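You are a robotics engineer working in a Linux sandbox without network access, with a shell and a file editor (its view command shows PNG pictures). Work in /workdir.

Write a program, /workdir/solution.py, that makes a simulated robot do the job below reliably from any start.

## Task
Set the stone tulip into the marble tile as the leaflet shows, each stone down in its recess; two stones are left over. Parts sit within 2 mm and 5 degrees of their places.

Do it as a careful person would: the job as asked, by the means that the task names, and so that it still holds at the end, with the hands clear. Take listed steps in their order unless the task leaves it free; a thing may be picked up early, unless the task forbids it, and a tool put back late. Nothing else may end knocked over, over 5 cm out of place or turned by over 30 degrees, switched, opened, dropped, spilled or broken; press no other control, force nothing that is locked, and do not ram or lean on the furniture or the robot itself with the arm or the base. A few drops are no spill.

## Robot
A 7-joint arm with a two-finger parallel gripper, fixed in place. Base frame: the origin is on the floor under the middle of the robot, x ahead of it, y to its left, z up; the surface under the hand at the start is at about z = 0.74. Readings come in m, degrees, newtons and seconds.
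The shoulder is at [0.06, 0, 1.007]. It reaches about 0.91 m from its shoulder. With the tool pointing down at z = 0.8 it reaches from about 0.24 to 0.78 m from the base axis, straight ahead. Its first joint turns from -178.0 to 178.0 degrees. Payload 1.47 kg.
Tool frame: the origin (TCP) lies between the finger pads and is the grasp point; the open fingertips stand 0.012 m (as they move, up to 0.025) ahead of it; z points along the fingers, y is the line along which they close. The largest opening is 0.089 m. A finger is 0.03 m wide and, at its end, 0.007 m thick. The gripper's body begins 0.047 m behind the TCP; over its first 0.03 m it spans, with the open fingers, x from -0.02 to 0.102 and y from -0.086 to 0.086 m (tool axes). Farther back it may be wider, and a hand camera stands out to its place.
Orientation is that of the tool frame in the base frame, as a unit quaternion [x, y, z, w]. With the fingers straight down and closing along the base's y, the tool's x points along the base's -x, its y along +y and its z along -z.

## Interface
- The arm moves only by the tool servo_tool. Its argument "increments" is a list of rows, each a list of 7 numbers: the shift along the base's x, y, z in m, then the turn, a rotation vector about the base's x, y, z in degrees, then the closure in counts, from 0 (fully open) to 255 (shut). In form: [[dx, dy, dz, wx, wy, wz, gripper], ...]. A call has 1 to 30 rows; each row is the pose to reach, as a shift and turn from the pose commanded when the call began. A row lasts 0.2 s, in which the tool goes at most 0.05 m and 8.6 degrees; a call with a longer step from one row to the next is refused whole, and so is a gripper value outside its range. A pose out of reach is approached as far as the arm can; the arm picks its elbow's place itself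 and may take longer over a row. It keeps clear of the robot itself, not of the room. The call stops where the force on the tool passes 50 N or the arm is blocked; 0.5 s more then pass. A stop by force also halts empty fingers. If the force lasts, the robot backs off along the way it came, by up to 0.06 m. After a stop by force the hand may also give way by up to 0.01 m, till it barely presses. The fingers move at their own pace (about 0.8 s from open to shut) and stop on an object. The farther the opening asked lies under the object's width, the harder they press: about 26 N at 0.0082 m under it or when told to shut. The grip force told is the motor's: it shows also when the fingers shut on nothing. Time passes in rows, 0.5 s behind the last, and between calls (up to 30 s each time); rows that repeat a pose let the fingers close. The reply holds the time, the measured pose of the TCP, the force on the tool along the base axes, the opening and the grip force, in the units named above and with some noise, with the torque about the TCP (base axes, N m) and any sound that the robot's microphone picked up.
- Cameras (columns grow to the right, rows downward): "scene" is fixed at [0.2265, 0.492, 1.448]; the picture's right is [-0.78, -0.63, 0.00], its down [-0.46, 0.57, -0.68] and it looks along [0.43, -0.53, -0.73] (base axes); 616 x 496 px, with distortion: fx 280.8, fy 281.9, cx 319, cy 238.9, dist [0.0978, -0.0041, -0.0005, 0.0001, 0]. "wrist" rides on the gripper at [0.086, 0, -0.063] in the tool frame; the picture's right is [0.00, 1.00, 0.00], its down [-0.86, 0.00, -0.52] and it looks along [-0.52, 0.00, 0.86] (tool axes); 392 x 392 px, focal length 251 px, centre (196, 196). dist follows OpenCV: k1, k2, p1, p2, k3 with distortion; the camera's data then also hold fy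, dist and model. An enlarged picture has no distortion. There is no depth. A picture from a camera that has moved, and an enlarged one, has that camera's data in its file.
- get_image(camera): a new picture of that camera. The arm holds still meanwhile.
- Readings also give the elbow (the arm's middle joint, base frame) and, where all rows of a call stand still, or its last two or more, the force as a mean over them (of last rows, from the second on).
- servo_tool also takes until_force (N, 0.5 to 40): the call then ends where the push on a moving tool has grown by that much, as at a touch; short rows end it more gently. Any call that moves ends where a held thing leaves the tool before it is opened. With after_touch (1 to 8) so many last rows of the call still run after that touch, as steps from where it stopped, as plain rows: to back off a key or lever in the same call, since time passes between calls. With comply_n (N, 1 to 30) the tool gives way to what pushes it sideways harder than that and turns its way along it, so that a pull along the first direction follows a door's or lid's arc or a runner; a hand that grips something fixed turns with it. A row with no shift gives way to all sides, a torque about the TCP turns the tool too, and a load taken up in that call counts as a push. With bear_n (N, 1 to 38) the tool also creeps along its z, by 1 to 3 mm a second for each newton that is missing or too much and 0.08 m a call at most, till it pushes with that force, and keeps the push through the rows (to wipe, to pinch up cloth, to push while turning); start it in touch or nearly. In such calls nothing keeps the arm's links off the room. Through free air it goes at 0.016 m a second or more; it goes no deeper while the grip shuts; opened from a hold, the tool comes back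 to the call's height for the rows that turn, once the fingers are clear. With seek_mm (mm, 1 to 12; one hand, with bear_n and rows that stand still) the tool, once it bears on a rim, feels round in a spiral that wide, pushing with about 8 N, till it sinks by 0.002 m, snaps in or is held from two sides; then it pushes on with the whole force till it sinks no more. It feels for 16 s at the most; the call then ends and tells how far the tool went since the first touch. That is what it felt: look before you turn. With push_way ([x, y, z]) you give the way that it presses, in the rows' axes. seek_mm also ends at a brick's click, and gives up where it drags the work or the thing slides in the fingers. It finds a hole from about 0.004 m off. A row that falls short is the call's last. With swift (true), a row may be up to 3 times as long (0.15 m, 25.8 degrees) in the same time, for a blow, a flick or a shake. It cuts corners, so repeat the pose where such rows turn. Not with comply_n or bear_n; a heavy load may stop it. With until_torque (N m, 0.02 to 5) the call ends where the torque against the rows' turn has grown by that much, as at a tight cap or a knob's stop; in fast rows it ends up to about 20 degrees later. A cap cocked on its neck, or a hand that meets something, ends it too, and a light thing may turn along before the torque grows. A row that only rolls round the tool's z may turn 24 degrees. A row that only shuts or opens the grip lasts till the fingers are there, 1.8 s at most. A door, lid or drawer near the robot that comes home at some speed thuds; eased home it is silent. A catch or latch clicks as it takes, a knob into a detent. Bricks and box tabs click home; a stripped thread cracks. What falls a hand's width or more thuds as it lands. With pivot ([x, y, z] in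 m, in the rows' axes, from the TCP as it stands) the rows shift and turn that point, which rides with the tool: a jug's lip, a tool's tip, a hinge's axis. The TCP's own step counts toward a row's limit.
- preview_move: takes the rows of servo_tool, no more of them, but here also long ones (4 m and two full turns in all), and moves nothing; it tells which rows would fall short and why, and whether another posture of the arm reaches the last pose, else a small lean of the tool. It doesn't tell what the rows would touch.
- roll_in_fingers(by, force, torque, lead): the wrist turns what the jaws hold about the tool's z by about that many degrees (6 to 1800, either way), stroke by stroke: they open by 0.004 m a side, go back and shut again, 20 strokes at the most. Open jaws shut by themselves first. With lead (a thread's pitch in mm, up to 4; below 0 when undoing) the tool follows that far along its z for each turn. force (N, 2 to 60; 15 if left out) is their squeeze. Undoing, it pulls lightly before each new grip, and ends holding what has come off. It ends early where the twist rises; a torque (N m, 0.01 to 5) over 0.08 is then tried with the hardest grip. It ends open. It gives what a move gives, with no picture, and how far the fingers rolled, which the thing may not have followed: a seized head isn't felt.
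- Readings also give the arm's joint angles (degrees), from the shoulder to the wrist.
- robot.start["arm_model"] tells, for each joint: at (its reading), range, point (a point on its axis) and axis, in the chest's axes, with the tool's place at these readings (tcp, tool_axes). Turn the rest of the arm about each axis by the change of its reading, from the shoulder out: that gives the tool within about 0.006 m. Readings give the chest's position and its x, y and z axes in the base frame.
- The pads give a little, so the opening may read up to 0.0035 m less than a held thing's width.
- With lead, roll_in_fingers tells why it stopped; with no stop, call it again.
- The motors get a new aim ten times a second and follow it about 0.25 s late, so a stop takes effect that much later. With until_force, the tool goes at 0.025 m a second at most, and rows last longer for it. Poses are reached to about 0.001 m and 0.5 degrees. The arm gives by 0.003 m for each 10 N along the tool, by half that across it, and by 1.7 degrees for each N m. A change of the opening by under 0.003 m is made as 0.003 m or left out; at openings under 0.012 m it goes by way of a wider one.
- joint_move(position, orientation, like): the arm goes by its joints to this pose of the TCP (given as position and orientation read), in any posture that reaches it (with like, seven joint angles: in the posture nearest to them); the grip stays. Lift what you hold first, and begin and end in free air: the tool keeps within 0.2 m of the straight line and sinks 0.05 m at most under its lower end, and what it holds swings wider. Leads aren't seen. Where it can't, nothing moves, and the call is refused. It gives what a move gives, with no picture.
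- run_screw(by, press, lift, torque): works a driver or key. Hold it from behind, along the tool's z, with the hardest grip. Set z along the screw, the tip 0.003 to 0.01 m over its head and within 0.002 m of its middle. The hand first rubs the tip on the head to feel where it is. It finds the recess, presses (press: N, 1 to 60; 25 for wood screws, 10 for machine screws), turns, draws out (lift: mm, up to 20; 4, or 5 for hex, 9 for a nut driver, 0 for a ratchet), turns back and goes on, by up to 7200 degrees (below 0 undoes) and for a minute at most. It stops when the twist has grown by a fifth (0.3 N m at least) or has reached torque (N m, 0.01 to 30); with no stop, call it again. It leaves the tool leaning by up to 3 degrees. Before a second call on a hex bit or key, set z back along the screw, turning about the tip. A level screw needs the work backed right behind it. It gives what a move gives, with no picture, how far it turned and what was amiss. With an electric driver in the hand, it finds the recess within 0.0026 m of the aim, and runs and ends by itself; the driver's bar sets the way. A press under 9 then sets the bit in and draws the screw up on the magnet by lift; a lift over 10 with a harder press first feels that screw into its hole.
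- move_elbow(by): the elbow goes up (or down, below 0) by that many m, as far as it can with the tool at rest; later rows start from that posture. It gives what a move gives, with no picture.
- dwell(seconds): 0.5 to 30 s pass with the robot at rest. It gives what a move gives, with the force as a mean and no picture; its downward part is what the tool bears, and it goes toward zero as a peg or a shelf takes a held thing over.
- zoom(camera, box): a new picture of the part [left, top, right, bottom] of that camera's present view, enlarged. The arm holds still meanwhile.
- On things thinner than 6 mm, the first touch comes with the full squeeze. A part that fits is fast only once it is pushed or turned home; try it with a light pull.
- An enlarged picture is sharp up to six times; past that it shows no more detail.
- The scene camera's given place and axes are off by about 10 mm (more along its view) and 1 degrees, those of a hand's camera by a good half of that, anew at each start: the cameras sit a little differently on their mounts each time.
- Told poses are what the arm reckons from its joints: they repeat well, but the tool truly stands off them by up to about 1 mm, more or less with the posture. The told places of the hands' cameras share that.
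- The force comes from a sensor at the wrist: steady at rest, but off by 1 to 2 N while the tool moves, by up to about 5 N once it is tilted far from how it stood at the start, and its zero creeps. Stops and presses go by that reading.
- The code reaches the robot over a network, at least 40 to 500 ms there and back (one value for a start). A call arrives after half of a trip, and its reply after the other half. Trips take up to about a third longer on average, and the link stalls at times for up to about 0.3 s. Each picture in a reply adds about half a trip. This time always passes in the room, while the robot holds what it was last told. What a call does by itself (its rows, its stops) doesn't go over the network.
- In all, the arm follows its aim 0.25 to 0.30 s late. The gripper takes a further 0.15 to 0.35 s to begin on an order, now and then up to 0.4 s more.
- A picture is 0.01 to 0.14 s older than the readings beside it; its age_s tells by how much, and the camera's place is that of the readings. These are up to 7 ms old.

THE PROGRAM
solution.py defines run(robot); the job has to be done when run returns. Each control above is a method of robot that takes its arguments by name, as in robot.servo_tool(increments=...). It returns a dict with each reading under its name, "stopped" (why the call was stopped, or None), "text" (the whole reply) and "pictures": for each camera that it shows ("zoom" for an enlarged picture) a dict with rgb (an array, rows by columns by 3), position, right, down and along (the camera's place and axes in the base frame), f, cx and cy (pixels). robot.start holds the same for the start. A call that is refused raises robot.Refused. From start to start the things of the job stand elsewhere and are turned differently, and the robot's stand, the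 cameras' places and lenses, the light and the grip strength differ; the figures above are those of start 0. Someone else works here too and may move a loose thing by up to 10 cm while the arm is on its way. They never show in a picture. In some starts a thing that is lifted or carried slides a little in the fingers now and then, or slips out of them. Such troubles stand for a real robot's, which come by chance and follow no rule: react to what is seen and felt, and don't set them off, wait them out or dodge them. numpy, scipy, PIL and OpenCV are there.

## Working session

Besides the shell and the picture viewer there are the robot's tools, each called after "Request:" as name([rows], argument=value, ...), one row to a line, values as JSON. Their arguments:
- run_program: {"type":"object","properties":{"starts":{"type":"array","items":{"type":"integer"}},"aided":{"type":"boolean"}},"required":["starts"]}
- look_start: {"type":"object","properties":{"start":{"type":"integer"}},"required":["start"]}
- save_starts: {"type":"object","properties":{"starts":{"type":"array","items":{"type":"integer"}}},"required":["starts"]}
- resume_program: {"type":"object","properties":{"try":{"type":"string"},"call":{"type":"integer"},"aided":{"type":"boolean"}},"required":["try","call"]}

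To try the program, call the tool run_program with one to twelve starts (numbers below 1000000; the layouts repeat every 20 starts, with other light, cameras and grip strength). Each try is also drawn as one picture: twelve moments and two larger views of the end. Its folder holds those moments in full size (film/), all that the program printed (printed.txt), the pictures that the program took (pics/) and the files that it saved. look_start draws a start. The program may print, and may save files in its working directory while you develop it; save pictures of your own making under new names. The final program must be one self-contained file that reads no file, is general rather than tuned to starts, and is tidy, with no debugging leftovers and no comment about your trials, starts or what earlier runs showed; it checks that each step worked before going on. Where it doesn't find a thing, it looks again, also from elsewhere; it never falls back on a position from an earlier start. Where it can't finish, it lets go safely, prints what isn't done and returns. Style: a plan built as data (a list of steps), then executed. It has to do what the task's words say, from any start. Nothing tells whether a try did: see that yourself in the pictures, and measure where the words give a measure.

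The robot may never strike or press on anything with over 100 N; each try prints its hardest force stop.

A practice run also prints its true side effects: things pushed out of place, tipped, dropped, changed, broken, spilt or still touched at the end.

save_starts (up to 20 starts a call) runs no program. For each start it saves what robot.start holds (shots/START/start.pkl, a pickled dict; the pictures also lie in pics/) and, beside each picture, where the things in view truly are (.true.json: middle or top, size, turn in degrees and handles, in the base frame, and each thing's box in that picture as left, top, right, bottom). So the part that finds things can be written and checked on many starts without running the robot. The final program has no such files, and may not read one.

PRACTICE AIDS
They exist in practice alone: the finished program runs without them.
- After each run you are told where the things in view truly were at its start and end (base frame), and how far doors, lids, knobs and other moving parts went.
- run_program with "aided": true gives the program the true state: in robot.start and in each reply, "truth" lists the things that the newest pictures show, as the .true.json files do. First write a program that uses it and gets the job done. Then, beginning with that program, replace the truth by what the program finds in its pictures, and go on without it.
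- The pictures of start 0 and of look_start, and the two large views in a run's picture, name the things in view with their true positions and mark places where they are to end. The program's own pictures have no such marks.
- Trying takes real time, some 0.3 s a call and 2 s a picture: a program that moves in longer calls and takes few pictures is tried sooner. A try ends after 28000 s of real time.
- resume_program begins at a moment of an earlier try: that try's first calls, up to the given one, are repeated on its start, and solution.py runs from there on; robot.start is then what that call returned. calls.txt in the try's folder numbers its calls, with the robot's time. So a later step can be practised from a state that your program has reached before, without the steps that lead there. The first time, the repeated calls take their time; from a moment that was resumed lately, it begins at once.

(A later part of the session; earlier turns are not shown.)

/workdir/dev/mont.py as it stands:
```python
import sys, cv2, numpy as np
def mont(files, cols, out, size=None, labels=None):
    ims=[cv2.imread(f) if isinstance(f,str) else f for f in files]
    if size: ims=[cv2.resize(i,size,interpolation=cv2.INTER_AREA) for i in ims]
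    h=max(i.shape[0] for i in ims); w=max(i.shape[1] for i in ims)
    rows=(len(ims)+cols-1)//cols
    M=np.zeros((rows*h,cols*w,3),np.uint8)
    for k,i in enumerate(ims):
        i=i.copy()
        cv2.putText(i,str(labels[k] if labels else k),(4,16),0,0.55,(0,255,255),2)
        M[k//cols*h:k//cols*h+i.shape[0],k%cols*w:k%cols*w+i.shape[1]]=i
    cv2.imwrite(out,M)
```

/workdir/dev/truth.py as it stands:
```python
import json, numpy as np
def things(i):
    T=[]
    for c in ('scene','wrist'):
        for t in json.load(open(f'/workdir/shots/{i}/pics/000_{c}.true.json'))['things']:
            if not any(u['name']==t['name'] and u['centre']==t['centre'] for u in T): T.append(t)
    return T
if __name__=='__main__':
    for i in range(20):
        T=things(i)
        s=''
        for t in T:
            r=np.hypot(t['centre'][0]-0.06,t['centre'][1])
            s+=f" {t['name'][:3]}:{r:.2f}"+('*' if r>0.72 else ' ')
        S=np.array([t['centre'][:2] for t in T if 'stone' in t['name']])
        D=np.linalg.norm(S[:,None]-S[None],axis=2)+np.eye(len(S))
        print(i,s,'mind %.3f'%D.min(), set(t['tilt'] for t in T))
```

Request:
run_program(starts=[0], aided=true)

```text
start 0: the program ran to its end; ended at 7 s after 10 calls; force stops 0; side effects: none; picture: runs/003_start0/film.png
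truly, at the start (base frame, m): marble tile middle [0.625, 0.242, 0.749], turned -87.0 degrees; blue vase stone middle [0.45, 0.326, 0.746], turned 45.0 degrees; green leaf stone middle [0.622, 0.026, 0.746], turned 75.0 degrees; green leaf stone middle [0.624, 0.572, 0.746], turned -146.0 degrees; red petal stone middle [0.734, -0.088, 0.746], turned -20.0 degrees; orange teardrop stone middle [0.731, 0.431, 0.747], turned 129.0 degrees; orange teardrop stone middle [0.413, 0.019, 0.747], turned -14.0 degrees; teal round stone middle [0.681, -0.039, 0.746], turned 118.0 degrees; teal round stone middle [0.576, 0.498, 0.746], turned -105.0 degrees; purple square stone middle [0.556, 0.444, 0.746], turned 82.0 degrees; purple square stone middle [0.574, -0.028, 0.746], turned 172.0 degrees; black round stone middle [0.625, -0.03, 0.746], turned -90.0 degrees
truly, at the end (base frame, m): marble tile middle [0.625, 0.242, 0.749], turned -87.0 degrees; blue vase stone middle [0.45, 0.326, 0.746], turned 45.0 degrees; green leaf stone middle [0.622, 0.026, 0.746], turned 75.0 degrees; green leaf stone middle [0.624, 0.572, 0.746], turned -146.0 degrees; red petal stone middle [0.734, -0.088, 0.746], turned -20.0 degrees; orange teardrop stone middle [0.731, 0.431, 0.747], turned 129.0 degrees; orange teardrop stone middle [0.413, 0.019, 0.747], turned -14.0 degrees; teal round stone middle [0.681, -0.039, 0.746], turned 118.0 degrees; teal round stone middle [0.576, 0.498, 0.746], turned -105.0 degrees; purple square stone middle [0.556, 0.444, 0.746], turned 82.0 degrees; purple square stone middle [0.574, -0.028, 0.746], turned 172.0 degrees; black round stone middle [0.625, -0.03, 0.746], turned -90.0 degrees; yellow petal stone middle [0.72, 0.53, 0.746], turned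 -75.0 degrees; leaflet middle [0.946, 0.321, 0.873], turned -98.0 degrees
0.0
joint angles: [110.6, -15.3, -78.4, 120.9, -39.1, 46.0, -126.4]
elbow: [0.1319, -0.0439, 1.2922]
joints allow a turn about the tool's z of: [310.0, -60.0]
chest position: [0.0001, 0.0, 1.007]
chest axes: [[1.0, 0.0001, 0.0], [-0.0001, 1.0, 0.0], [0.0, 0.0, 1.0]]
dict_keys(['stopped', 'text', 't', 'position', 'orientation', 'ft_force', 'moment', 'width', 'grip_force', 'joint angles', 'elbow', "joints allow a turn about the tool's z of", 'chest position', 'chest axes', 'truth', 'pictures']) []
taken dict_keys(['stopped', 'text', 'taken', 'truth', 'pictures'])
1.96 times; it has an f, cx and cy of its own
{'position': array([0.4446, 0.2193, 1.0207]), 'right': array([ 2.e-04,  1.e+00, -1.e-04]), 'down': array([ 5.573e-01, -1.000e-04,  8.303e-01]), 'along': array([ 8.303e-01, -1.000e-04, -5.573e-01]), 'f': 492.0, 'cx': 196.0, 'cy': 196.0, 'age_s': 0.039, 'rgb': (392, 392, 3)}
2.77 times; it has an f, cx and cy of its own
{'position': array([0.2265, 0.492 , 1.448 ]), 'right': array([-0.7751, -0.6318,  0.    ]), 'down': array([-0.4624,  0.5673, -0.6814]), 'along': array([ 0.4306, -0.5282, -0.7319]), 'f': 777.9, 'cx': 803.7, 'cy': 273.8, 'age_s': 0.071, 'rgb': (500, 616, 3)}
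t: 5.7
position: [0.5197, 0.24, 0.9499]
orientation: [-0.001, 0.985, 0.002, -0.175]
ft_force: [-0.3, 0.4, 0.9]
moment: [-0.03, -0.06, 0.01]
width: 0.0887
grip_force: 0.0
joint angles: [159.8, -42.2, -115.7, 83.1, -23.7, 92.6, -135.5]
elbow: [0.277, -0.029, 1.2091]
joints allow a turn about the tool's z of: [320.0, -60.0]
chest position: [0.0001, 0.0, 1.007]
chest axes: [[1.0, 0.0, 0.0001], [0.0, 1.0, 0.0], [-0.0001, 0.0, 1.0]]
dict_keys(['stopped', 'text', 't', 'position', 'orientation', 'ft_force', 'moment', 'width', 'grip_force', 'joint angles', 'elbow', "joints allow a turn about the tool's z of", 'chest position', 'chest axes', 'truth', 'pictures']) []
would fall short: row 1 (row 1: joint 1 at its end (1 is at the shoulder); short by 0.234 m and 12.0 degrees; no clear posture reaches the last pose from here)
['Refused', '__class__', '__copy__', '__deepcopy__', '__delattr__', '__dict__', '__dir__', '__doc__', '__eq__', '__firstlineno__', '__format__', '__ge__', '__getattr__', '__getattribute__', '__getstate__', '__gt__', '__hash__', '__init__', '__init_subclass__', '__le__', '__lt__', '__module__', '__ne__', '__new__', '__reduce__', '__reduce_ex__', '__repr__', '__setattr__', '__sizeof__', '__static_attributes__', '__str__', '__subclasshook__', '__weakref__', '_answer', '_n', 'start']
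```

```bash
cd /workdir; ls runs/003_start0 runs/003_start0/pics; cat runs/003_start0/calls.txt | cut -c1-200; python -c "
import sys,glob; sys.path.insert(0,'dev')
from mont import *
f=sorted(glob.glob('runs/003_start0/pics/*.png'))[2:]
mont(f,4,'v/a.png',labels=[x.split('/')[-1] for x in f])"
```

```text
runs/003_start0:
calls.txt
film
film.png
pics
printed.txt
solution.py

runs/003_start0/pics:
000_scene.json
000_scene.png
000_wrist.json
000_wrist.png
002_wrist.json
002_wrist.png
003_zoom.json
003_zoom.png
004_zoom.json
004_zoom.png
005_zoom.json
005_zoom.png
006_zoom.json
006_zoom.png
009_wrist.json
009_wrist.png
010_zoom.json
010_zoom.png
1 2.0 s servo_tool
2 2.2 s get_image
3 2.5 s zoom
4 2.8 s zoom
5 3.0 s zoom
6 3.3 s zoom
7 5.7 s servo_tool
8 5.9 s get_image
9 6.2 s zoom
10 6.5 s preview_move
```

View /workdir/v/a.png

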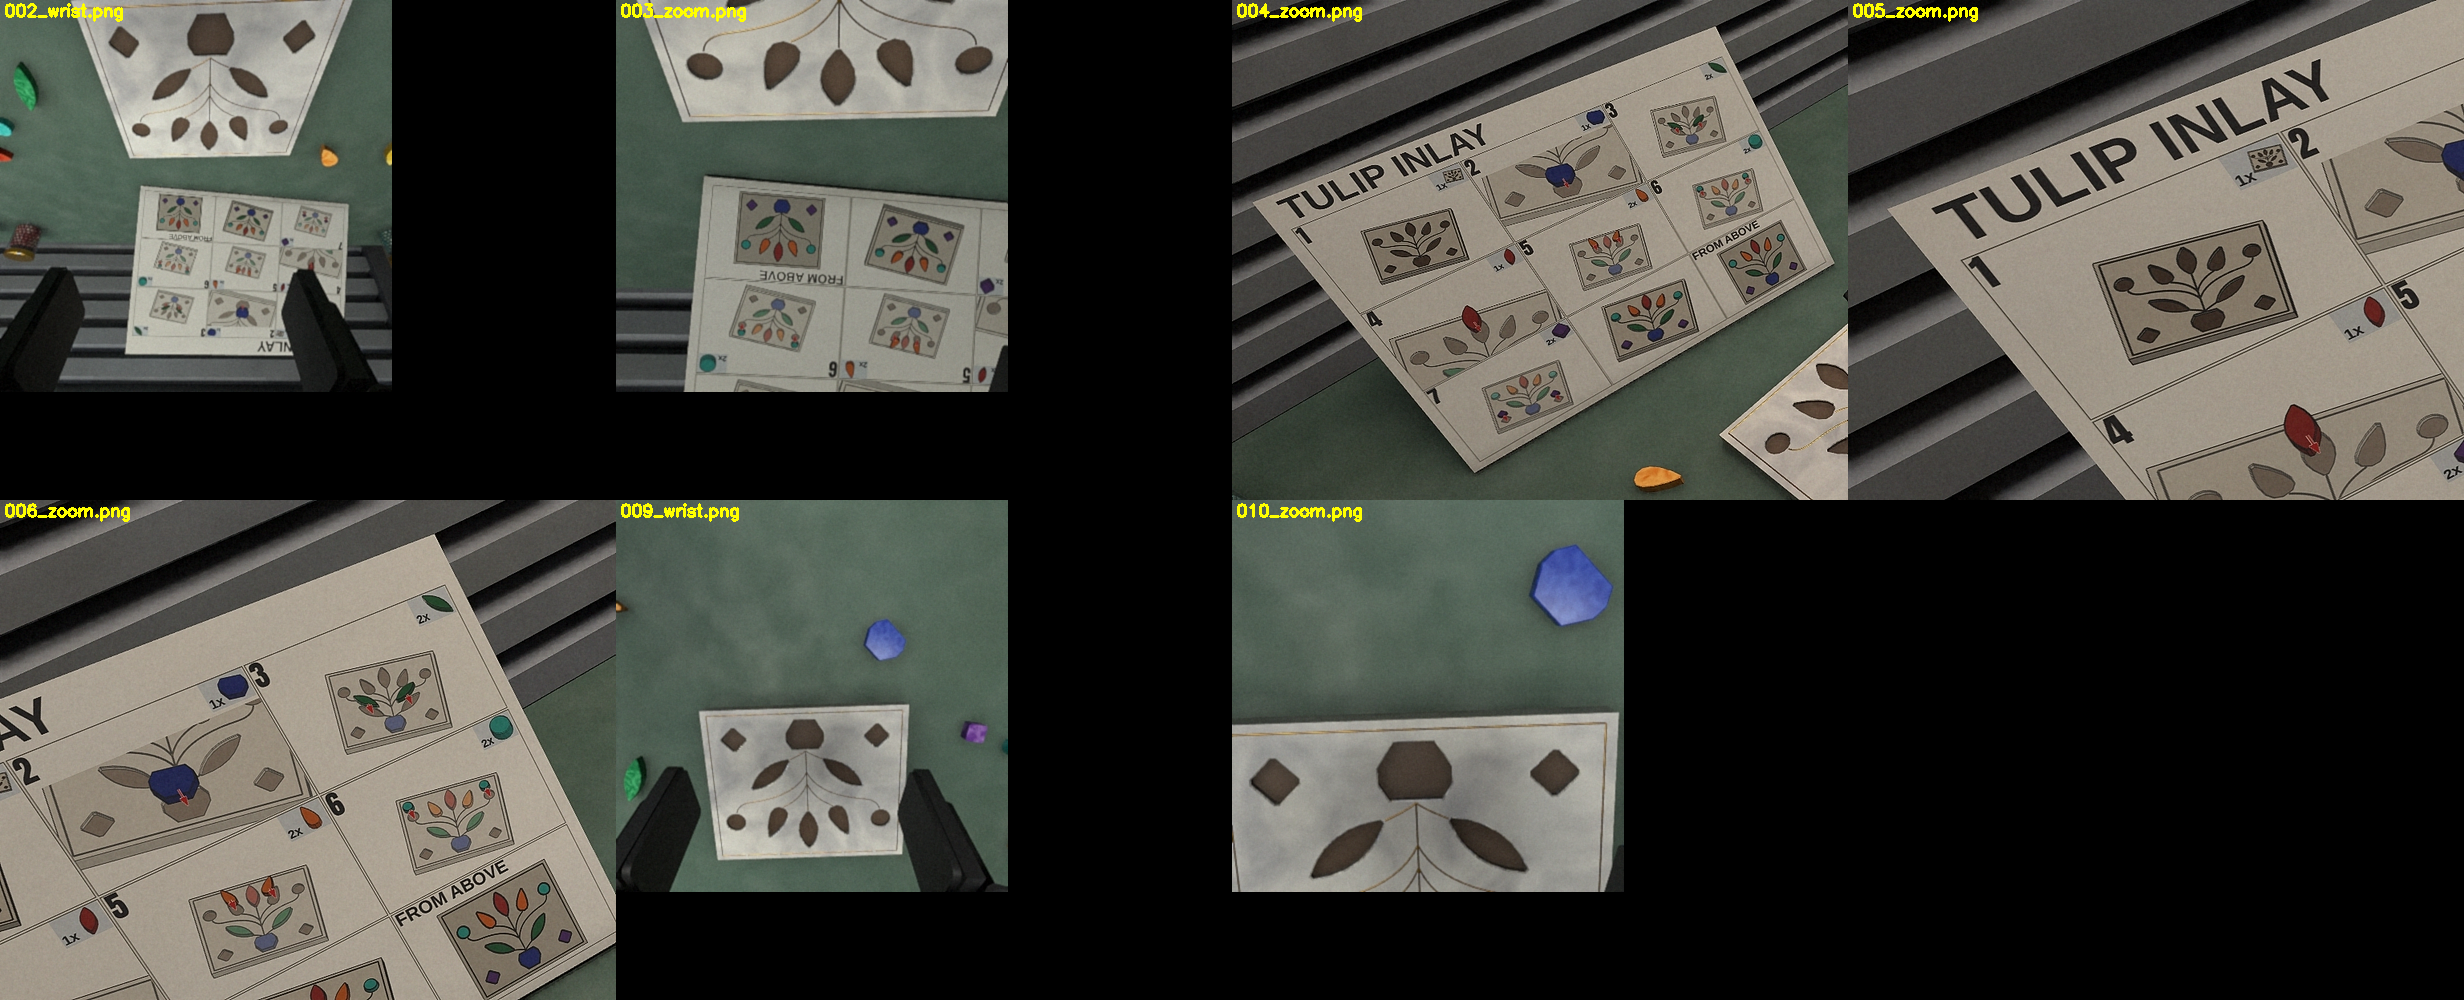

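View /workdir/runs/003_start0/film.png

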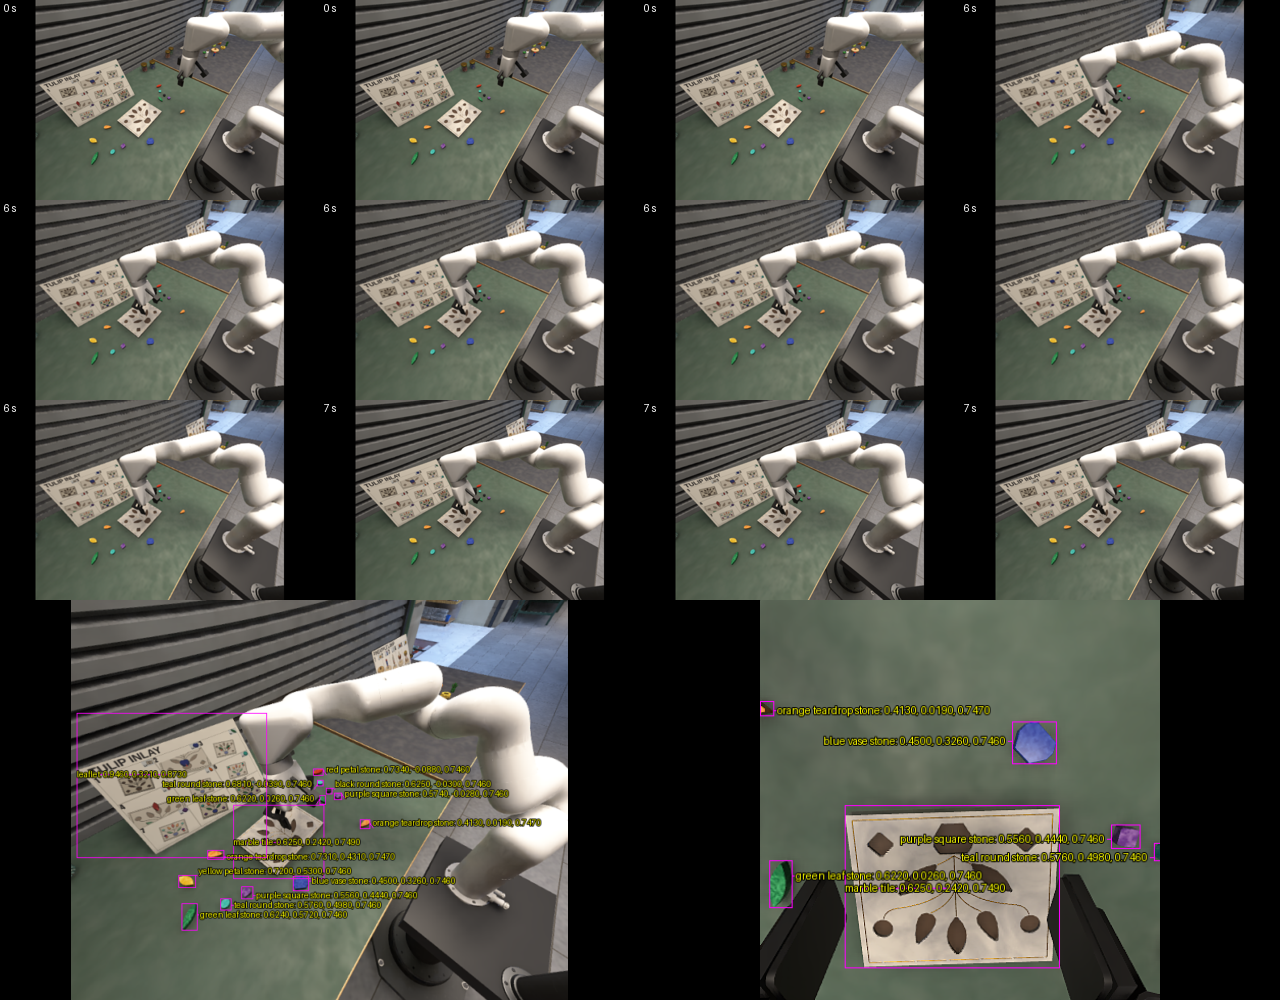

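```bash
cd /workdir; cat runs/003_start0/printed.txt | head -30; ls runs/003_start0/film; cat runs/003_start0/pics/003_zoom.json
```

```text
t: 2.0
position: [0.5498, 0.2195, 0.9999]
orientation: [0.0, 0.976, 0.0, 0.216]
ft_force: [0.3, -0.1, -0.6]
moment: [0.03, 0.0, 0.02]
width: 0.0887
grip_force: 0.0
joint angles: [110.6, -15.3, -78.4, 120.9, -39.1, 46.0, -126.4]
elbow: [0.1319, -0.0439, 1.2922]
joints allow a turn about the tool's z of: [310.0, -60.0]
chest position: [0.0001, 0.0, 1.007]
chest axes: [[1.0, 0.0001, 0.0], [-0.0001, 1.0, 0.0], [0.0, 0.0, 1.0]]
dict_keys(['stopped', 'text', 't', 'position', 'orientation', 'ft_force', 'moment', 'width', 'grip_force', 'joint angles', 'elbow', "joints allow a turn about the tool's z of", 'chest position', 'chest axes', 'truth', 'pictures']) []
taken dict_keys(['stopped', 'text', 'taken', 'truth', 'pictures'])
1.96 times; it has an f, cx and cy of its own
{'position': array([0.4446, 0.2193, 1.0207]), 'right': array([ 2.e-04,  1.e+00, -1.e-04]), 'down': array([ 5.573e-01, -1.000e-04,  8.303e-01]), 'along': array([ 8.303e-01, -1.000e-04, -5.573e-01]), 'f': 492.0, 'cx': 196.0, 'cy': 196.0, 'age_s': 0.039, 'rgb': (392, 392, 3)}
2.77 times; it has an f, cx and cy of its own
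{'position': array([0.2265, 0.492 , 1.448 ]), 'right': array([-0.7751, -0.6318,  0.    ]), 'down': array([-0.4624,  0.5673, -0.6814]), 'along': array([ 0.4306, -0.5282, -0.7319]), 'f': 777.9, 'cx': 803.7, 'cy': 273.8, 'age_s': 0.071, 'rgb': (500, 616, 3)}
t: 5.7
position: [0.5197, 0.24, 0.9499]
orientation: [-0.001, 0.985, 0.002, -0.175]
ft_force: [-0.3, 0.4, 0.9]
moment: [-0.03, -0.06, 0.01]
width: 0.0887
grip_force: 0.0
joint angles: [159.8, -42.2, -115.7, 83.1, -23.7, 92.6, -135.5]
elbow: [0.277, -0.029, 1.2091]
joints allow a turn about the tool's z of: [320.0, -60.0]
chest position: [0.0001, 0.0, 1.007]
chest axes: [[1.0, 0.0, 0.0001], [0.0, 1.0, 0.0], [-0.0001, 0.0, 1.0]]
00_0s.png
01_0s.png
02_0s.png
03_6s.png
04_6s.png
05_6s.png
06_6s.png
07_6s.png
08_6s.png
09_7s.png
10_7s.png
11_7s.png
{"position": [0.4446, 0.2193, 1.0207], "right": [0.0002, 1.0, -0.0001], "down": [0.5573, -0.0001, 0.8303], "along": [0.8303, -0.0001, -0.5573], "f": 492.0, "cx": 196.0, "cy": 196.0, "age_s": 0.039}
```

```bash
cd /workdir; cat > dev/kin.py <<'E'
import numpy as np, pickle
from scipy.spatial.transform import Rotation as Rot
from scipy.optimize import least_squares
d=pickle.load(open('/workdir/shots/0/start.pkl','rb'))
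M=d['arm_model']; chest=np.array(d['chest position'])
def fk(q,M=M,pts=False):
    R=np.eye(3); t=np.zeros(3); P=[]
    for a,p,at,qi in zip(M['axis'],M['point'],M['at'],q):
        a=np.array(a)/np.linalg.norm(a); p=np.array(p)
        P.append(R@p+t+chest)
        r=Rot.from_rotvec(a*np.radians(qi-at)).as_matrix()
        t=R@(p-r@p)+t; R=R@r
    out=(R@M['tcp']+t+chest, R@np.array(M['tool_axes']).T)
    return (*out,np.array(P)) if pts else out
if __name__=='__main__':
    np.set_printoptions(precision=4,suppress=True)
    print(fk([110.6, -15.3, -78.4, 120.9, -39.1, 46.0, -126.4]))
    print(fk([0]*7,pts=True))
    print(fk([0,0,0,90,0,90,0],pts=True))
    print(fk([0,30,0,90,0,60,30],pts=True))
    for i in range(0,20,3):
        e=pickle.load(open(f'/workdir/shots/{i}/start.pkl','rb'))
        print(i,fk(e['arm_model']['at'])[0],e['position'],e['arm_model']['at'],e['arm_model']['range'][1],e['arm_model']['point'][0])
    for tilt in (0,5,10,15,20,25,30,35,40,45,50,55):
        best=0
        for q4 in (150,155,160,163,166):
            def f(x):
                p,R=fk([0,x[0],0,q4,0,x[1],0])
                return [p[2]-0.765,(np.degrees(np.arctan2(R[0,2],-R[2,2]))-tilt)/100]
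            s=least_squares(f,[70,90]); 
            print(tilt,q4,s.x.round(0),(fk([0,s.x[0],0,q4,0,s.x[1],0])[0][0]-0.06).round(3),end=' | ')
        print()
E
python dev/kin.py
python - <<'E'
import sys; sys.path.insert(0,'/workdir/dev')
from truth import *
for i in range(20):
    s=''
    for t in things(i):
        x,y=t['centre'][0]-0.06,t['centre'][1]; r=np.hypot(x,y)
        if r>0.77: s+=f" {t['name'][:3]} r={r:.3f} long-axis vs radial {((t['yaw']+90-np.degrees(np.arctan2(y,x)))+90)%180-90:.0f};"
    print(i,s)
E
```

```text
(array([0.5499, 0.2189, 0.9998]), array([[-0.907 ,  0.0015,  0.4211],
       [ 0.0016,  1.    ,  0.    ],
       [-0.4211,  0.0007, -0.907 ]]))
(array([-0.0408,  0.    ,  1.8894]), array([[-1.    , -0.0001,  0.    ],
       [ 0.0001, -1.    ,  0.0001],
       [ 0.    ,  0.0001,  1.    ]]), array([[ 0.0601,  0.    ,  1.007 ],
       [ 0.0601,  0.    ,  1.007 ],
       [ 0.0601,  0.    ,  1.3   ],
       [ 0.1126,  0.    ,  1.3   ],
       [ 0.035 ,  0.    ,  1.6426],
       [ 0.035 ,  0.    ,  1.6426],
       [-0.0409,  0.    ,  1.7396]]))
(array([ 0.5309, -0.    ,  1.1307]), array([[ 1.    , -0.    , -0.    ],
       [-0.    , -1.    , -0.0001],
       [-0.    ,  0.0001, -1.    ]]), array([[ 0.0601,  0.    ,  1.007 ],
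       [ 0.0601,  0.    ,  1.007 ],
       [ 0.0601,  0.    ,  1.3   ],
       [ 0.1126,  0.    ,  1.3   ],
       [ 0.4551,  0.    ,  1.3776],
       [ 0.4551,  0.    ,  1.3776],
       [ 0.531 , -0.    ,  1.2805]]))
(array([0.6633, 0.    , 0.8835]), array([[ 0.866 , -0.5   , -0.    ],
       [-0.5   , -0.866 , -0.0001],
       [ 0.    ,  0.0001, -1.    ]]), array([[0.0601, 0.    , 1.007 ],
       [0.0601, 0.    , 1.007 ],
       [0.2066, 0.    , 1.2607],
       [0.2521, 0.    , 1.2345],
       [0.5875, 0.    , 1.1304],
       [0.5875, 0.    , 1.1304],
       [0.6634, 0.    , 1.0333]]))
0 [0.4402 0.0194 1.0442] [0.4401, 0.0195, 1.0442] [80.85, -44.71, -55.59, 120.89, -35.42, 88.68, -144.26] [-116.0, 118.0] [0.06, 0.0, 0.0]
3 [ 0.4316 -0.1665  1.0209] [0.4314, -0.1666, 1.0209] [-38.0, -13.97, 12.47, 122.27, 3.16, 71.48, 153.14] [-116.0, 118.0] [0.06, 0.0, 0.0]
6 [ 0.4627 -0.2612  1.0774] [0.4626, -0.2615, 1.0777] [-32.93, 0.21, -0.05, 98.55, 0.0, 81.23, 147.04] [-116.0, 118.0] [0.06, 0.0, 0.0]
9 [ 0.4477 -0.2616  1.0669] [0.4478, -0.2617, 1.067] [-34.12, -2.3, 0.1, 103.12, 0.01, 79.19, 145.96] [-116.0, 118.0] [0.06, 0.0, 0.0]
12 [0.4011 0.1498 1.0288] [0.401, 0.1496, 1.0288] [73.45, -28.59, -40.61, 126.54, -18.67, 76.67, -139.05] [-116.0, 118.0] [0.06, 0.0, 0.0]
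15 [0.464  0.264  1.0139] [0.4638, 0.264, 1.0138] [29.03, 1.05, 4.21, 107.94, -0.13, 71.12, -146.72] [-116.0, 118.0] [0.06, 0.0, 0.0]
18 [0.4383 0.3052 1.0056] [0.4382, 0.3053, 1.0057] [34.51, 1.82, 4.47, 108.42, -0.15, 69.76, -141.01] [-116.0, 118.0] [0.06, 0.0, 0.0]
0 150 [ 6. 24.] 0.369 | 0 155 [ 2. 23.] 0.344 | 0 160 [-2. 22.] 0.318 | 0 163 [-4. 21.] 0.303 | 0 166 [-7. 21.] 0.287 | 
5 150 [ 7. 18.] 0.39 | 5 155 [ 4. 16.] 0.365 | 5 160 [ 0. 15.] 0.34 | 5 163 [-2. 14.] 0.324 | 5 166 [-5. 14.] 0.309 | 
10 150 [ 9. 11.] 0.41 | 10 155 [6. 9.] 0.385 | 10 160 [2. 8.] 0.36 | 10 163 [0. 7.] 0.344 | 10 166 [-2.  6.] 0.329 | 
15 150 [11.  4.] 0.429 | 15 155 [8. 2.] 0.404 | 15 160 [5. 0.] 0.379 | 15 163 [ 3. -1.] 0.363 | 15 166 [ 1. -2.] 0.348 | 
20 150 [14. -4.] 0.447 | 20 155 [11. -6.] 0.421 | 20 160 [ 8. -8.] 0.396 | 20 163 [ 6. -9.] 0.38 | 20 166 [  4. -10.] 0.364 | 
25 150 [ 17. -12.] 0.462 | 25 155 [ 14. -14.] 0.436 | 25 160 [ 11. -16.] 0.41 | 25 163 [ 10. -18.] 0.395 | 25 166 [  8. -19.] 0.379 | 
30 150 [ 20. -20.] 0.475 | 30 155 [ 18. -23.] 0.449 | 30 160 [ 15. -25.] 0.422 | 30 163 [ 14. -27.] 0.406 | 30 166 [ 13. -29.] 0.39 | 
35 150 [ 23. -28.] 0.485 | 35 155 [ 21. -31.] 0.458 | 35 160 [ 20. -35.] 0.432 | 35 163 [ 19. -37.] 0.415 | 35 166 [ 18. -39.] 0.398 | 
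40 150 [ 27. -37.] 0.492 | 40 155 [ 26. -41.] 0.465 | 40 160 [ 24. -44.] 0.437 | 40 163 [ 24. -47.] 0.42 | 40 166 [ 23. -49.] 0.402 | 
45 150 [ 31. -46.] 0.495 | 45 155 [ 30. -50.] 0.467 | 45 160 [ 29. -54.] 0.438 | 45 163 [ 29. -57.] 0.42 | 45 166 [ 29. -60.] 0.402 | 
50 150 [ 36. -56.] 0.495 | 50 155 [ 35. -60.] 0.466 | 50 160 [ 35. -65.] 0.435 | 50 163 [ 36. -69.] 0.416 | 50 166 [ 36. -72.] 0.395 | 
55 150 [ 41. -66.] 0.49 | 55 155 [ 41. -71.] 0.459 | 55 160 [ 42. -77.] 0.426 | 55 163 [ 43. -81.] 0.404 | 55 166 [ 45. -86.] 0.381 | 
0  gre r=0.803 long-axis vs radial 79; ora r=0.797 long-axis vs radial 6;
1  ora r=0.837 long-axis vs radial -1; pur r=0.793 long-axis vs radial -4;
2  gre r=0.837 long-axis vs radial -80; pur r=0.800 long-axis vs radial -15;
3  ora r=0.770 long-axis vs radial -14;
4 
5  red r=0.833 long-axis vs radial -73;
6  gre r=0.846 long-axis vs radial -8;
7  red r=0.831 long-axis vs radial 85;
8  ora r=0.790 long-axis vs radial 76; pur r=0.802 long-axis vs radial -27;
9 
10  gre r=0.772 long-axis vs radial 53;
11  gre r=0.805 long-axis vs radial 47; ora r=0.855 long-axis vs radial -17;
12  gre r=0.841 long-axis vs radial -57; tea r=0.802 long-axis vs radial 23;
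13  red r=0.810 long-axis vs radial 40;
14  red r=0.798 long-axis vs radial 69;
15  yel r=0.788 long-axis vs radial -18;
16  ora r=0.796 long-axis vs radial 28; pur r=0.806 long-axis vs radial -81;
17  gre r=0.809 long-axis vs radial 19; ora r=0.786 long-axis vs radial 11; pur r=0.789 long-axis vs radial -14;
18  gre r=0.857 long-axis vs radial 21; yel r=0.816 long-axis vs radial -21;
19  ora r=0.832 long-axis vs radial 13;
```

```bash
cd /workdir; python - <<'E'
import sys; sys.path.insert(0,'dev')
from kin import *
for tilt in (0,5,10,15,20,25,30,35,40,45,50,55):
    for q4 in (23,30,35,40,50):
        def f(x):
            p,R=fk([0,x[0],0,q4,0,x[1],0])
            return [p[2]-0.765,(np.degrees(np.arctan2(R[0,2],-R[2,2]))-tilt)/100]
        s=least_squares(f,[70,90]); 
        p,R,P=fk([0,s.x[0],0,q4,0,s.x[1],0],pts=True)
        print(tilt,q4,s.x.round(0),(p[0]-0.06).round(3),P[4][2].round(2),end=' | ')
    print()
E
cat > dev/base.py <<'E'
import numpy as np, pickle, cv2
from scipy.spatial.transform import Rotation as Rot
def pose(az,psi,tilt=0):
    return Rot.from_euler('z',az,degrees=True)*Rot.from_euler('y',-tilt,degrees=True)*Rot.from_euler('z',psi,degrees=True)*Rot.from_quat([1,0,0,0])
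class A:
    def __init__(s,robot):
        s.r=robot; s.P=np.array(robot.start['position']); s.R=Rot.from_quat(robot.start['orientation']); s.g=0; s.log=[]
    def show(s,r,tag=''):
        e=(np.array(r['position'])-s.P)*1000; w=(Rot.from_quat(r['orientation'])*s.R.inv()).as_rotvec(degrees=True)
        print(tag,'t',r['t'],r['position'],'err',e.round(1),w.round(2),'q',r['joint angles'],'F',r['ft_force'],'w',r['width'],r['grip_force'],r['stopped'])
        s.last=r
    def go(s,p,Rn=None,g=None,tag='',step=0.04,hold=1,**k):
        if Rn is None: Rn=s.R
        if g is not None: s.g=g
        d=np.array(p)-s.P; w=(Rn*s.R.inv()).as_rotvec(degrees=True)
        n=int(max(np.ceil(np.linalg.norm(d)/step),np.ceil(np.linalg.norm(w)/7),1))
        rows=[[*(d*k/n),*(w*k/n),s.g] for k in range(1,n+1)]
        r=s.r.servo_tool(increments=[[float(v) for v in x] for x in rows+rows[-1:]*hold],**k)
        s.P=np.array(p,float); s.R=Rn
        s.show(r,tag)
        if r['stopped']: print(r['text']); s.P=np.array(r['position'])
        return r
    def jm(s,p,R,like):
        r=s.r.joint_move(position=[float(v) for v in p],orientation=[float(v) for v in R.as_quat()],like=like)
        s.P=np.array(p,float); s.R=R; s.show(r,'jm'); return r
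    def pic(s,tag,box=None):
        r=s.r.get_image(camera='wrist') if box is None else s.r.zoom(camera='wrist',box=[int(b) for b in box])
        p=r['pictures']['wrist' if box is None else 'zoom']
        s.log.append(dict(tag=tag,pic=p,box=box,pos=s.last['position'],quat=s.last['orientation'],q=s.last['joint angles'],truth=r.get('truth')))
        return p
    def zoomat(s,tag,X,size):
        c=s.last; R=Rot.from_quat(c['orientation']); 
        v=R.inv().apply(np.array(X)-c['position'])-[0.086,0,-0.063]
        z=v@[-0.5157,0,0.8568]; u=196+251*v[1]/z; w=196+251*(v@[-0.8568,0,-0.5157])/z
        u=np.clip(u,size/2,392-size/2); w=np.clip(w,size/2,392-size/2)
        return s.pic(tag,[u-size/2,w-size/2,u+size/2,w+size/2])
    def save(s): pickle.dump(s.log,open('log.pkl','wb'))
E
cat dev/base.py > solution.py; cat >> solution.py <<'E'
def run(robot):
    a=A(robot)
    a.jm([0.55,0.22,0.98],pose(24,0),[24,10,0,100,0,90,0])
    print(a.last['text'])
    C=np.array([0.625,0.242,0.758])
    def look(X,az,tilt,dist,tag=''):
        R=pose(az,0,tilt)
        cam=np.array(X)-R.apply([-0.5157,0,0.8568])*dist
        return a.go(cam-R.apply([0.086,0,-0.063]),R,tag=tag)
    for az,tilt,dist in [(3,31,0.25),(60,31,0.25),(120,31,0.25),(150,0,0.28),(90,0,0.28),(-30,15,0.25),(-90,10,0.25),(3,31,0.22)]:
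        look(C,az,tilt,dist); a.pic('tile')
    Rt=Rot.from_euler('z',-87,degrees=True)
    for x in (-0.08,0,0.08):
        for y in (-0.06,0,0.06):
            a.zoomat('tz',C+Rt.apply([x,y,0]),110)
    for n,X in [('vase',[0.45,0.326,0.753]),('leaf',[0.622,0.026,0.753]),('petal',[0.734,-0.088,0.753]),('drop',[0.413,0.019,0.753]),('round',[0.681,-0.039,0.753]),('square',[0.574,-0.028,0.753])]:
        look(X,0,31,0.2); a.pic(n); a.zoomat(n,X,90)
        if n in('vase','drop','square'):
            look(X,0,-10,0.2); a.zoomat(n,X,90)
    a.save()
E
```

```text
0 23 [79. 78.] 0.725 1.01 | 0 30 [76. 74.] 0.724 1.01 | 0 35 [73. 72.] 0.721 1.01 | 0 40 [70. 70.] 0.718 1.01 | 0 50 [65. 65.] 0.707 1.01 | 
5 23 [80. 72.] 0.746 1.0 | 5 30 [76. 69.] 0.745 1.0 | 5 35 [74. 66.] 0.742 1.0 | 5 40 [71. 64.] 0.739 1.0 | 5 50 [65. 60.] 0.728 1.0 | 
10 23 [81. 66.] 0.766 0.99 | 10 30 [77. 63.] 0.765 0.99 | 10 35 [74. 61.] 0.763 0.99 | 10 40 [72. 58.] 0.759 0.99 | 10 50 [66. 54.] 0.748 0.99 | 
15 23 [82. 60.] 0.786 0.98 | 15 30 [78. 57.] 0.784 0.98 | 15 35 [75. 55.] 0.782 0.98 | 15 40 [73. 52.] 0.779 0.98 | 15 50 [67. 48.] 0.768 0.98 | 
20 23 [83. 54.] 0.804 0.97 | 20 30 [79. 51.] 0.802 0.97 | 20 35 [76. 49.] 0.8 0.97 | 20 40 [74. 46.] 0.797 0.97 | 20 50 [68. 42.] 0.786 0.97 | 
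25 23 [84. 48.] 0.82 0.96 | 25 30 [80. 45.] 0.819 0.96 | 25 35 [78. 42.] 0.816 0.96 | 25 40 [75. 40.] 0.813 0.96 | 25 50 [70. 35.] 0.802 0.96 | 
30 23 [86. 41.] 0.835 0.94 | 30 30 [82. 38.] 0.833 0.94 | 30 35 [79. 36.] 0.831 0.94 | 30 40 [77. 33.] 0.828 0.94 | 30 50 [71. 29.] 0.817 0.94 | 
35 23 [87. 35.] 0.847 0.92 | 35 30 [83. 32.] 0.846 0.92 | 35 35 [81. 29.] 0.844 0.92 | 35 40 [78. 27.] 0.84 0.92 | 35 50 [73. 22.] 0.829 0.92 | 
40 23 [89. 28.] 0.858 0.91 | 40 30 [85. 25.] 0.856 0.91 | 40 35 [82. 23.] 0.854 0.91 | 40 40 [80. 20.] 0.85 0.91 | 40 50 [74. 16.] 0.84 0.91 | 
45 23 [91. 21.] 0.866 0.89 | 45 30 [87. 18.] 0.865 0.89 | 45 35 [84. 16.] 0.862 0.89 | 45 40 [81. 14.] 0.858 0.89 | 45 50 [76.  9.] 0.848 0.89 | 
50 23 [92. 15.] 0.871 0.87 | 50 30 [89. 11.] 0.87 0.87 | 50 35 [86.  9.] 0.868 0.87 | 50 40 [83.  7.] 0.864 0.87 | 50 50 [78.  2.] 0.853 0.87 | 
55 23 [94.  8.] 0.874 0.84 | 55 30 [91.  4.] 0.873 0.84 | 55 35 [88.  2.] 0.87 0.84 | 55 40 [85. -0.] 0.867 0.84 | 55 50 [80. -5.] 0.855 0.84 | 
```

Request:
run_program(starts=[0], aided=true)

```text
start 0: the program ran to its end; ended at 56 s after 50 calls; force stops 0; side effects: none; picture: runs/004_start0/film.png
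truly, at the start (base frame, m): marble tile middle [0.625, 0.242, 0.749], turned -87.0 degrees; blue vase stone middle [0.45, 0.326, 0.746], turned 45.0 degrees; green leaf stone middle [0.622, 0.026, 0.746], turned 75.0 degrees; green leaf stone middle [0.624, 0.572, 0.746], turned -146.0 degrees; red petal stone middle [0.734, -0.088, 0.746], turned -20.0 degrees; orange teardrop stone middle [0.731, 0.431, 0.747], turned 129.0 degrees; orange teardrop stone middle [0.413, 0.019, 0.747], turned -14.0 degrees; teal round stone middle [0.681, -0.039, 0.746], turned 118.0 degrees; teal round stone middle [0.576, 0.498, 0.746], turned -105.0 degrees; purple square stone middle [0.556, 0.444, 0.746], turned 82.0 degrees; purple square stone middle [0.574, -0.028, 0.746], turned 172.0 degrees; black round stone middle [0.625, -0.03, 0.746], turned -90.0 degrees
truly, at the end (base frame, m): marble tile middle [0.625, 0.242, 0.749], turned -87.0 degrees; blue vase stone middle [0.45, 0.326, 0.746], turned 45.0 degrees; green leaf stone middle [0.622, 0.026, 0.746], turned 75.0 degrees; green leaf stone middle [0.624, 0.572, 0.746], turned -146.0 degrees; red petal stone middle [0.734, -0.088, 0.746], turned -20.0 degrees; orange teardrop stone middle [0.731, 0.431, 0.747], turned 129.0 degrees; orange teardrop stone middle [0.413, 0.019, 0.747], turned -14.0 degrees; teal round stone middle [0.681, -0.039, 0.746], turned 118.0 degrees; teal round stone middle [0.576, 0.498, 0.746], turned -105.0 degrees; purple square stone middle [0.556, 0.444, 0.746], turned 82.0 degrees; purple square stone middle [0.574, -0.028, 0.746], turned 172.0 degrees; black round stone middle [0.625, -0.03, 0.746], turned -90.0 degrees; sealed bead pot middle [1.01, -0.18, 0.779], turned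 -90.0 degrees; sealed bead pot middle [0.98, -0.27, 0.779], turned -90.0 degrees
6043, 0.2068, 0.9103] err [-0.2  0.4  0.6] [ 0.04 -0.16 -0.14] q [-11.8, 14.7, 29.7, 119.5, 30.5, 28.0, -68.8] F [0.2, 0.0, 0.2] w 0.0887 0.0 None
 t 11.7 [0.6456, 0.2068, 0.9097] err [ 0.1  0.4 -0. ] [-0.07 -0.03  0.11] q [-10.6, 45.5, 31.7, 70.2, 7.8, 77.9, -107.8] F [-0.4, 0.1, 1.0] w 0.0887 0.0 None
 t 14.3 [0.5741, 0.2715, 0.9349] err [-0.3  0.3 -0. ] [-0.06 -0.22 -0.02] q [1.6, 26.0, 32.3, 92.1, -15.0, 66.1, -112.6] F [0.1, -0.1, -0.1] w 0.0887 0.0 None
 t 17.3 [0.6253, 0.3007, 0.9343] err [ 0.3  0.3 -0.6] [ 0.    0.16 -0.08] q [14.7, 37.6, 20.2, 71.5, -12.6, 73.2, -55.3] F [0.2, -0.2, -0.1] w 0.0887 0.0 None
 t 22.1 [0.627, 0.2406, 0.9146] err [-0.  -0.2 -0.6] [ 0.03  0.12 -0.15] q [30.4, 24.9, -4.2, 95.5, -13.6, 52.3, 64.4] F [0.5, -0.4, -0.4] w 0.0887 0.2 None
 t 25.0 [0.6251, 0.2265, 0.9151] err [0.1 0.5 0.7] [ 0.02  0.07 -0.09] q [34.1, 33.7, -12.4, 79.5, -2.4, 71.5, 114.4] F [0.2, -0.2, -0.2] w 0.0887 0.0 None
 t 29.0 [0.5835, 0.2397, 0.8804] err [-0.5 -0.1  0.7] [-0.25  0.14  0.02] q [32.4, 13.6, -8.2, 125.8, -38.6, 15.0, 57.0] F [0.3, -0.2, -0.6] w 0.0887 0.0 None
 t 33.7 [0.4087, 0.3261, 0.8546] err [-0.2  0.1 -0.1] [-0.06  0.04  0.22] q [50.9, 3.6, -3.5, 139.1, -57.1, 26.6, 97.0] F [0.6, -0.4, -0.5] w 0.0887 0.1 None
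 t 36.4 [0.4862, 0.326, 0.8565] err [ 0.5  0.  -0.2] [-0.1   0.1   0.12] q [32.9, 25.5, 2.7, 100.4, 5.1, 62.5, 32.6] F [-0.1, -0.1, 0.3] w 0.0887 0.1 None
 t 39.1 [0.5807, 0.026, 0.8545] err [-0.2  0.  -0.2] [-0.03  0.15  0.11] q [11.1, 8.6, -9.3, 142.3, -8.4, -1.8, 10.7] F [0.3, -0.1, -0.3] w 0.0887 0.1 None
 t 41.6 [0.6927, -0.0881, 0.8551] err [-0.2 -0.1  0.4] [-0.03  0.15  0.11] q [-19.3, 26.1, 11.4, 115.8, 2.3, 8.0, -12.6] F [0.6, -0.2, -0.4] w 0.0887 0.0 None
 t 46.0 [0.3784, 0.0168, 0.8541] err [ 6.5 -2.2 -0.6] [-0.14  0.15  0.08] q [0.4, -32.3, 14.8, 181.2, 26.9, 0.2, -11.8] F [0.4, -0.5, -0.4] w 0.0887 0.1 None
 t 48.7 [0.456, 0.0173, 0.8561] err [ 7.3 -1.7 -0.6] [0.12 0.21 0.1 ] q [-22.9, 3.0, 25.3, 131.7, -1.0, 55.7, 3.0] F [-0.2, -0.1, 0.2] w 0.0887 0.0 None
 t 51.0 [0.6468, -0.0412, 0.855] err [ 6.9 -2.2  0.3] [0.11 0.04 0.03] q [-21.3, 19.0, 15.4, 127.7, -13.2, 3.2, 4.9] F [0.4, -0.2, -0.5] w 0.0887 0.0 None
 t 53.4 [0.5396, -0.0308, 0.855] err [ 6.7 -2.8  0.3] [ 0.  -0.1  0. ] q [-51.1, 3.4, 47.8, 150.7, 5.9, -4.0, -10.0] F [0.3, -0.3, -0.5] w 0.0887 0.1 None
 t 56.0 [0.6164, -0.0301, 0.8562] err [ 6.7 -2.1 -0.5] [0.   0.21 0.  ] q [-26.9, 34.6, 30.5, 91.1, -17.8, 69.8, 8.4] F [-0.1, -0.1, 0.2] w 0.0887 0.1 None
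```

```bash
cd /workdir; head -16 runs/004_start0/printed.txt | cut -c1-220; python -c "
import sys,glob,pickle; sys.path.insert(0,'dev')
from mont import *
L=pickle.load(open('runs/004_start0/log.pkl','rb'))
im=lambda l:l['pic']['rgb'][...,::-1].copy()
mont([im(l) for l in L[:17]][8:],3,'v/a.png')
mont([im(l) for l in L[17:] if l['box']]+[im(L[3]),im(L[0]),im(L[2])],4,'v/b.png')"
```

```text
jm t 3.6 [0.5502, 0.2199, 0.9801] err [ 0.2 -0.1  0.1] [ 0.25 -0.06  0.01] q [29.0, 12.4, -5.5, 99.4, 1.5, 68.2, -0.9] F [0.2, 0.0, 0.0] w 0.0887 0.0 None
t: 3.6
position: [0.5502, 0.2199, 0.9801]
orientation: [0.978, 0.208, 0.001, -0.002]
ft_force: [0.2, 0.0, 0.0]
moment: [0.0, 0.03, 0.0]
width: 0.0887
grip_force: 0.0
joint angles: [29.0, 12.4, -5.5, 99.4, 1.5, 68.2, -0.9]
elbow: [0.1619, 0.0511, 1.2822]
chest position: [0.0001, 0.0, 1.007]
chest axes: [[1.0, 0.0, 0.0], [0.0, 1.0, 0.0], [0.0, 0.0, 1.0]]
 t 5.8 [0.5841, 0.2399, 0.9091] err [ 0.1  0.  -0.6] [-0.24  0.    0.03] q [38.4, 10.4, -13.3, 125.3, -31.3, 18.2, 50.3] F [0.4, -0.2, -0.4] w 0.0887 0.2 None
 t 8.7 [0.6043, 0.2068, 0.9103] err [-0.2  0.4  0.6] [ 0.04 -0.16 -0.14] q [-11.8, 14.7, 29.7, 119.5, 30.5, 28.0, -68.8] F [0.2, 0.0, 0.2] w 0.0887 0.0 None
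 t 11.7 [0.6456, 0.2068, 0.9097] err [ 0.1  0.4 -0. ] [-0.07 -0.03  0.11] q [-10.6, 45.5, 31.7, 70.2, 7.8, 77.9, -107.8] F [-0.4, 0.1, 1.0] w 0.0887 0.0 None
 t 14.3 [0.5741, 0.2715, 0.9349] err [-0.3  0.3 -0. ] [-0.06 -0.22 -0.02] q [1.6, 26.0, 32.3, 92.1, -15.0, 66.1, -112.6] F [0.1, -0.1, -0.1] w 0.0887 0.0 None
```

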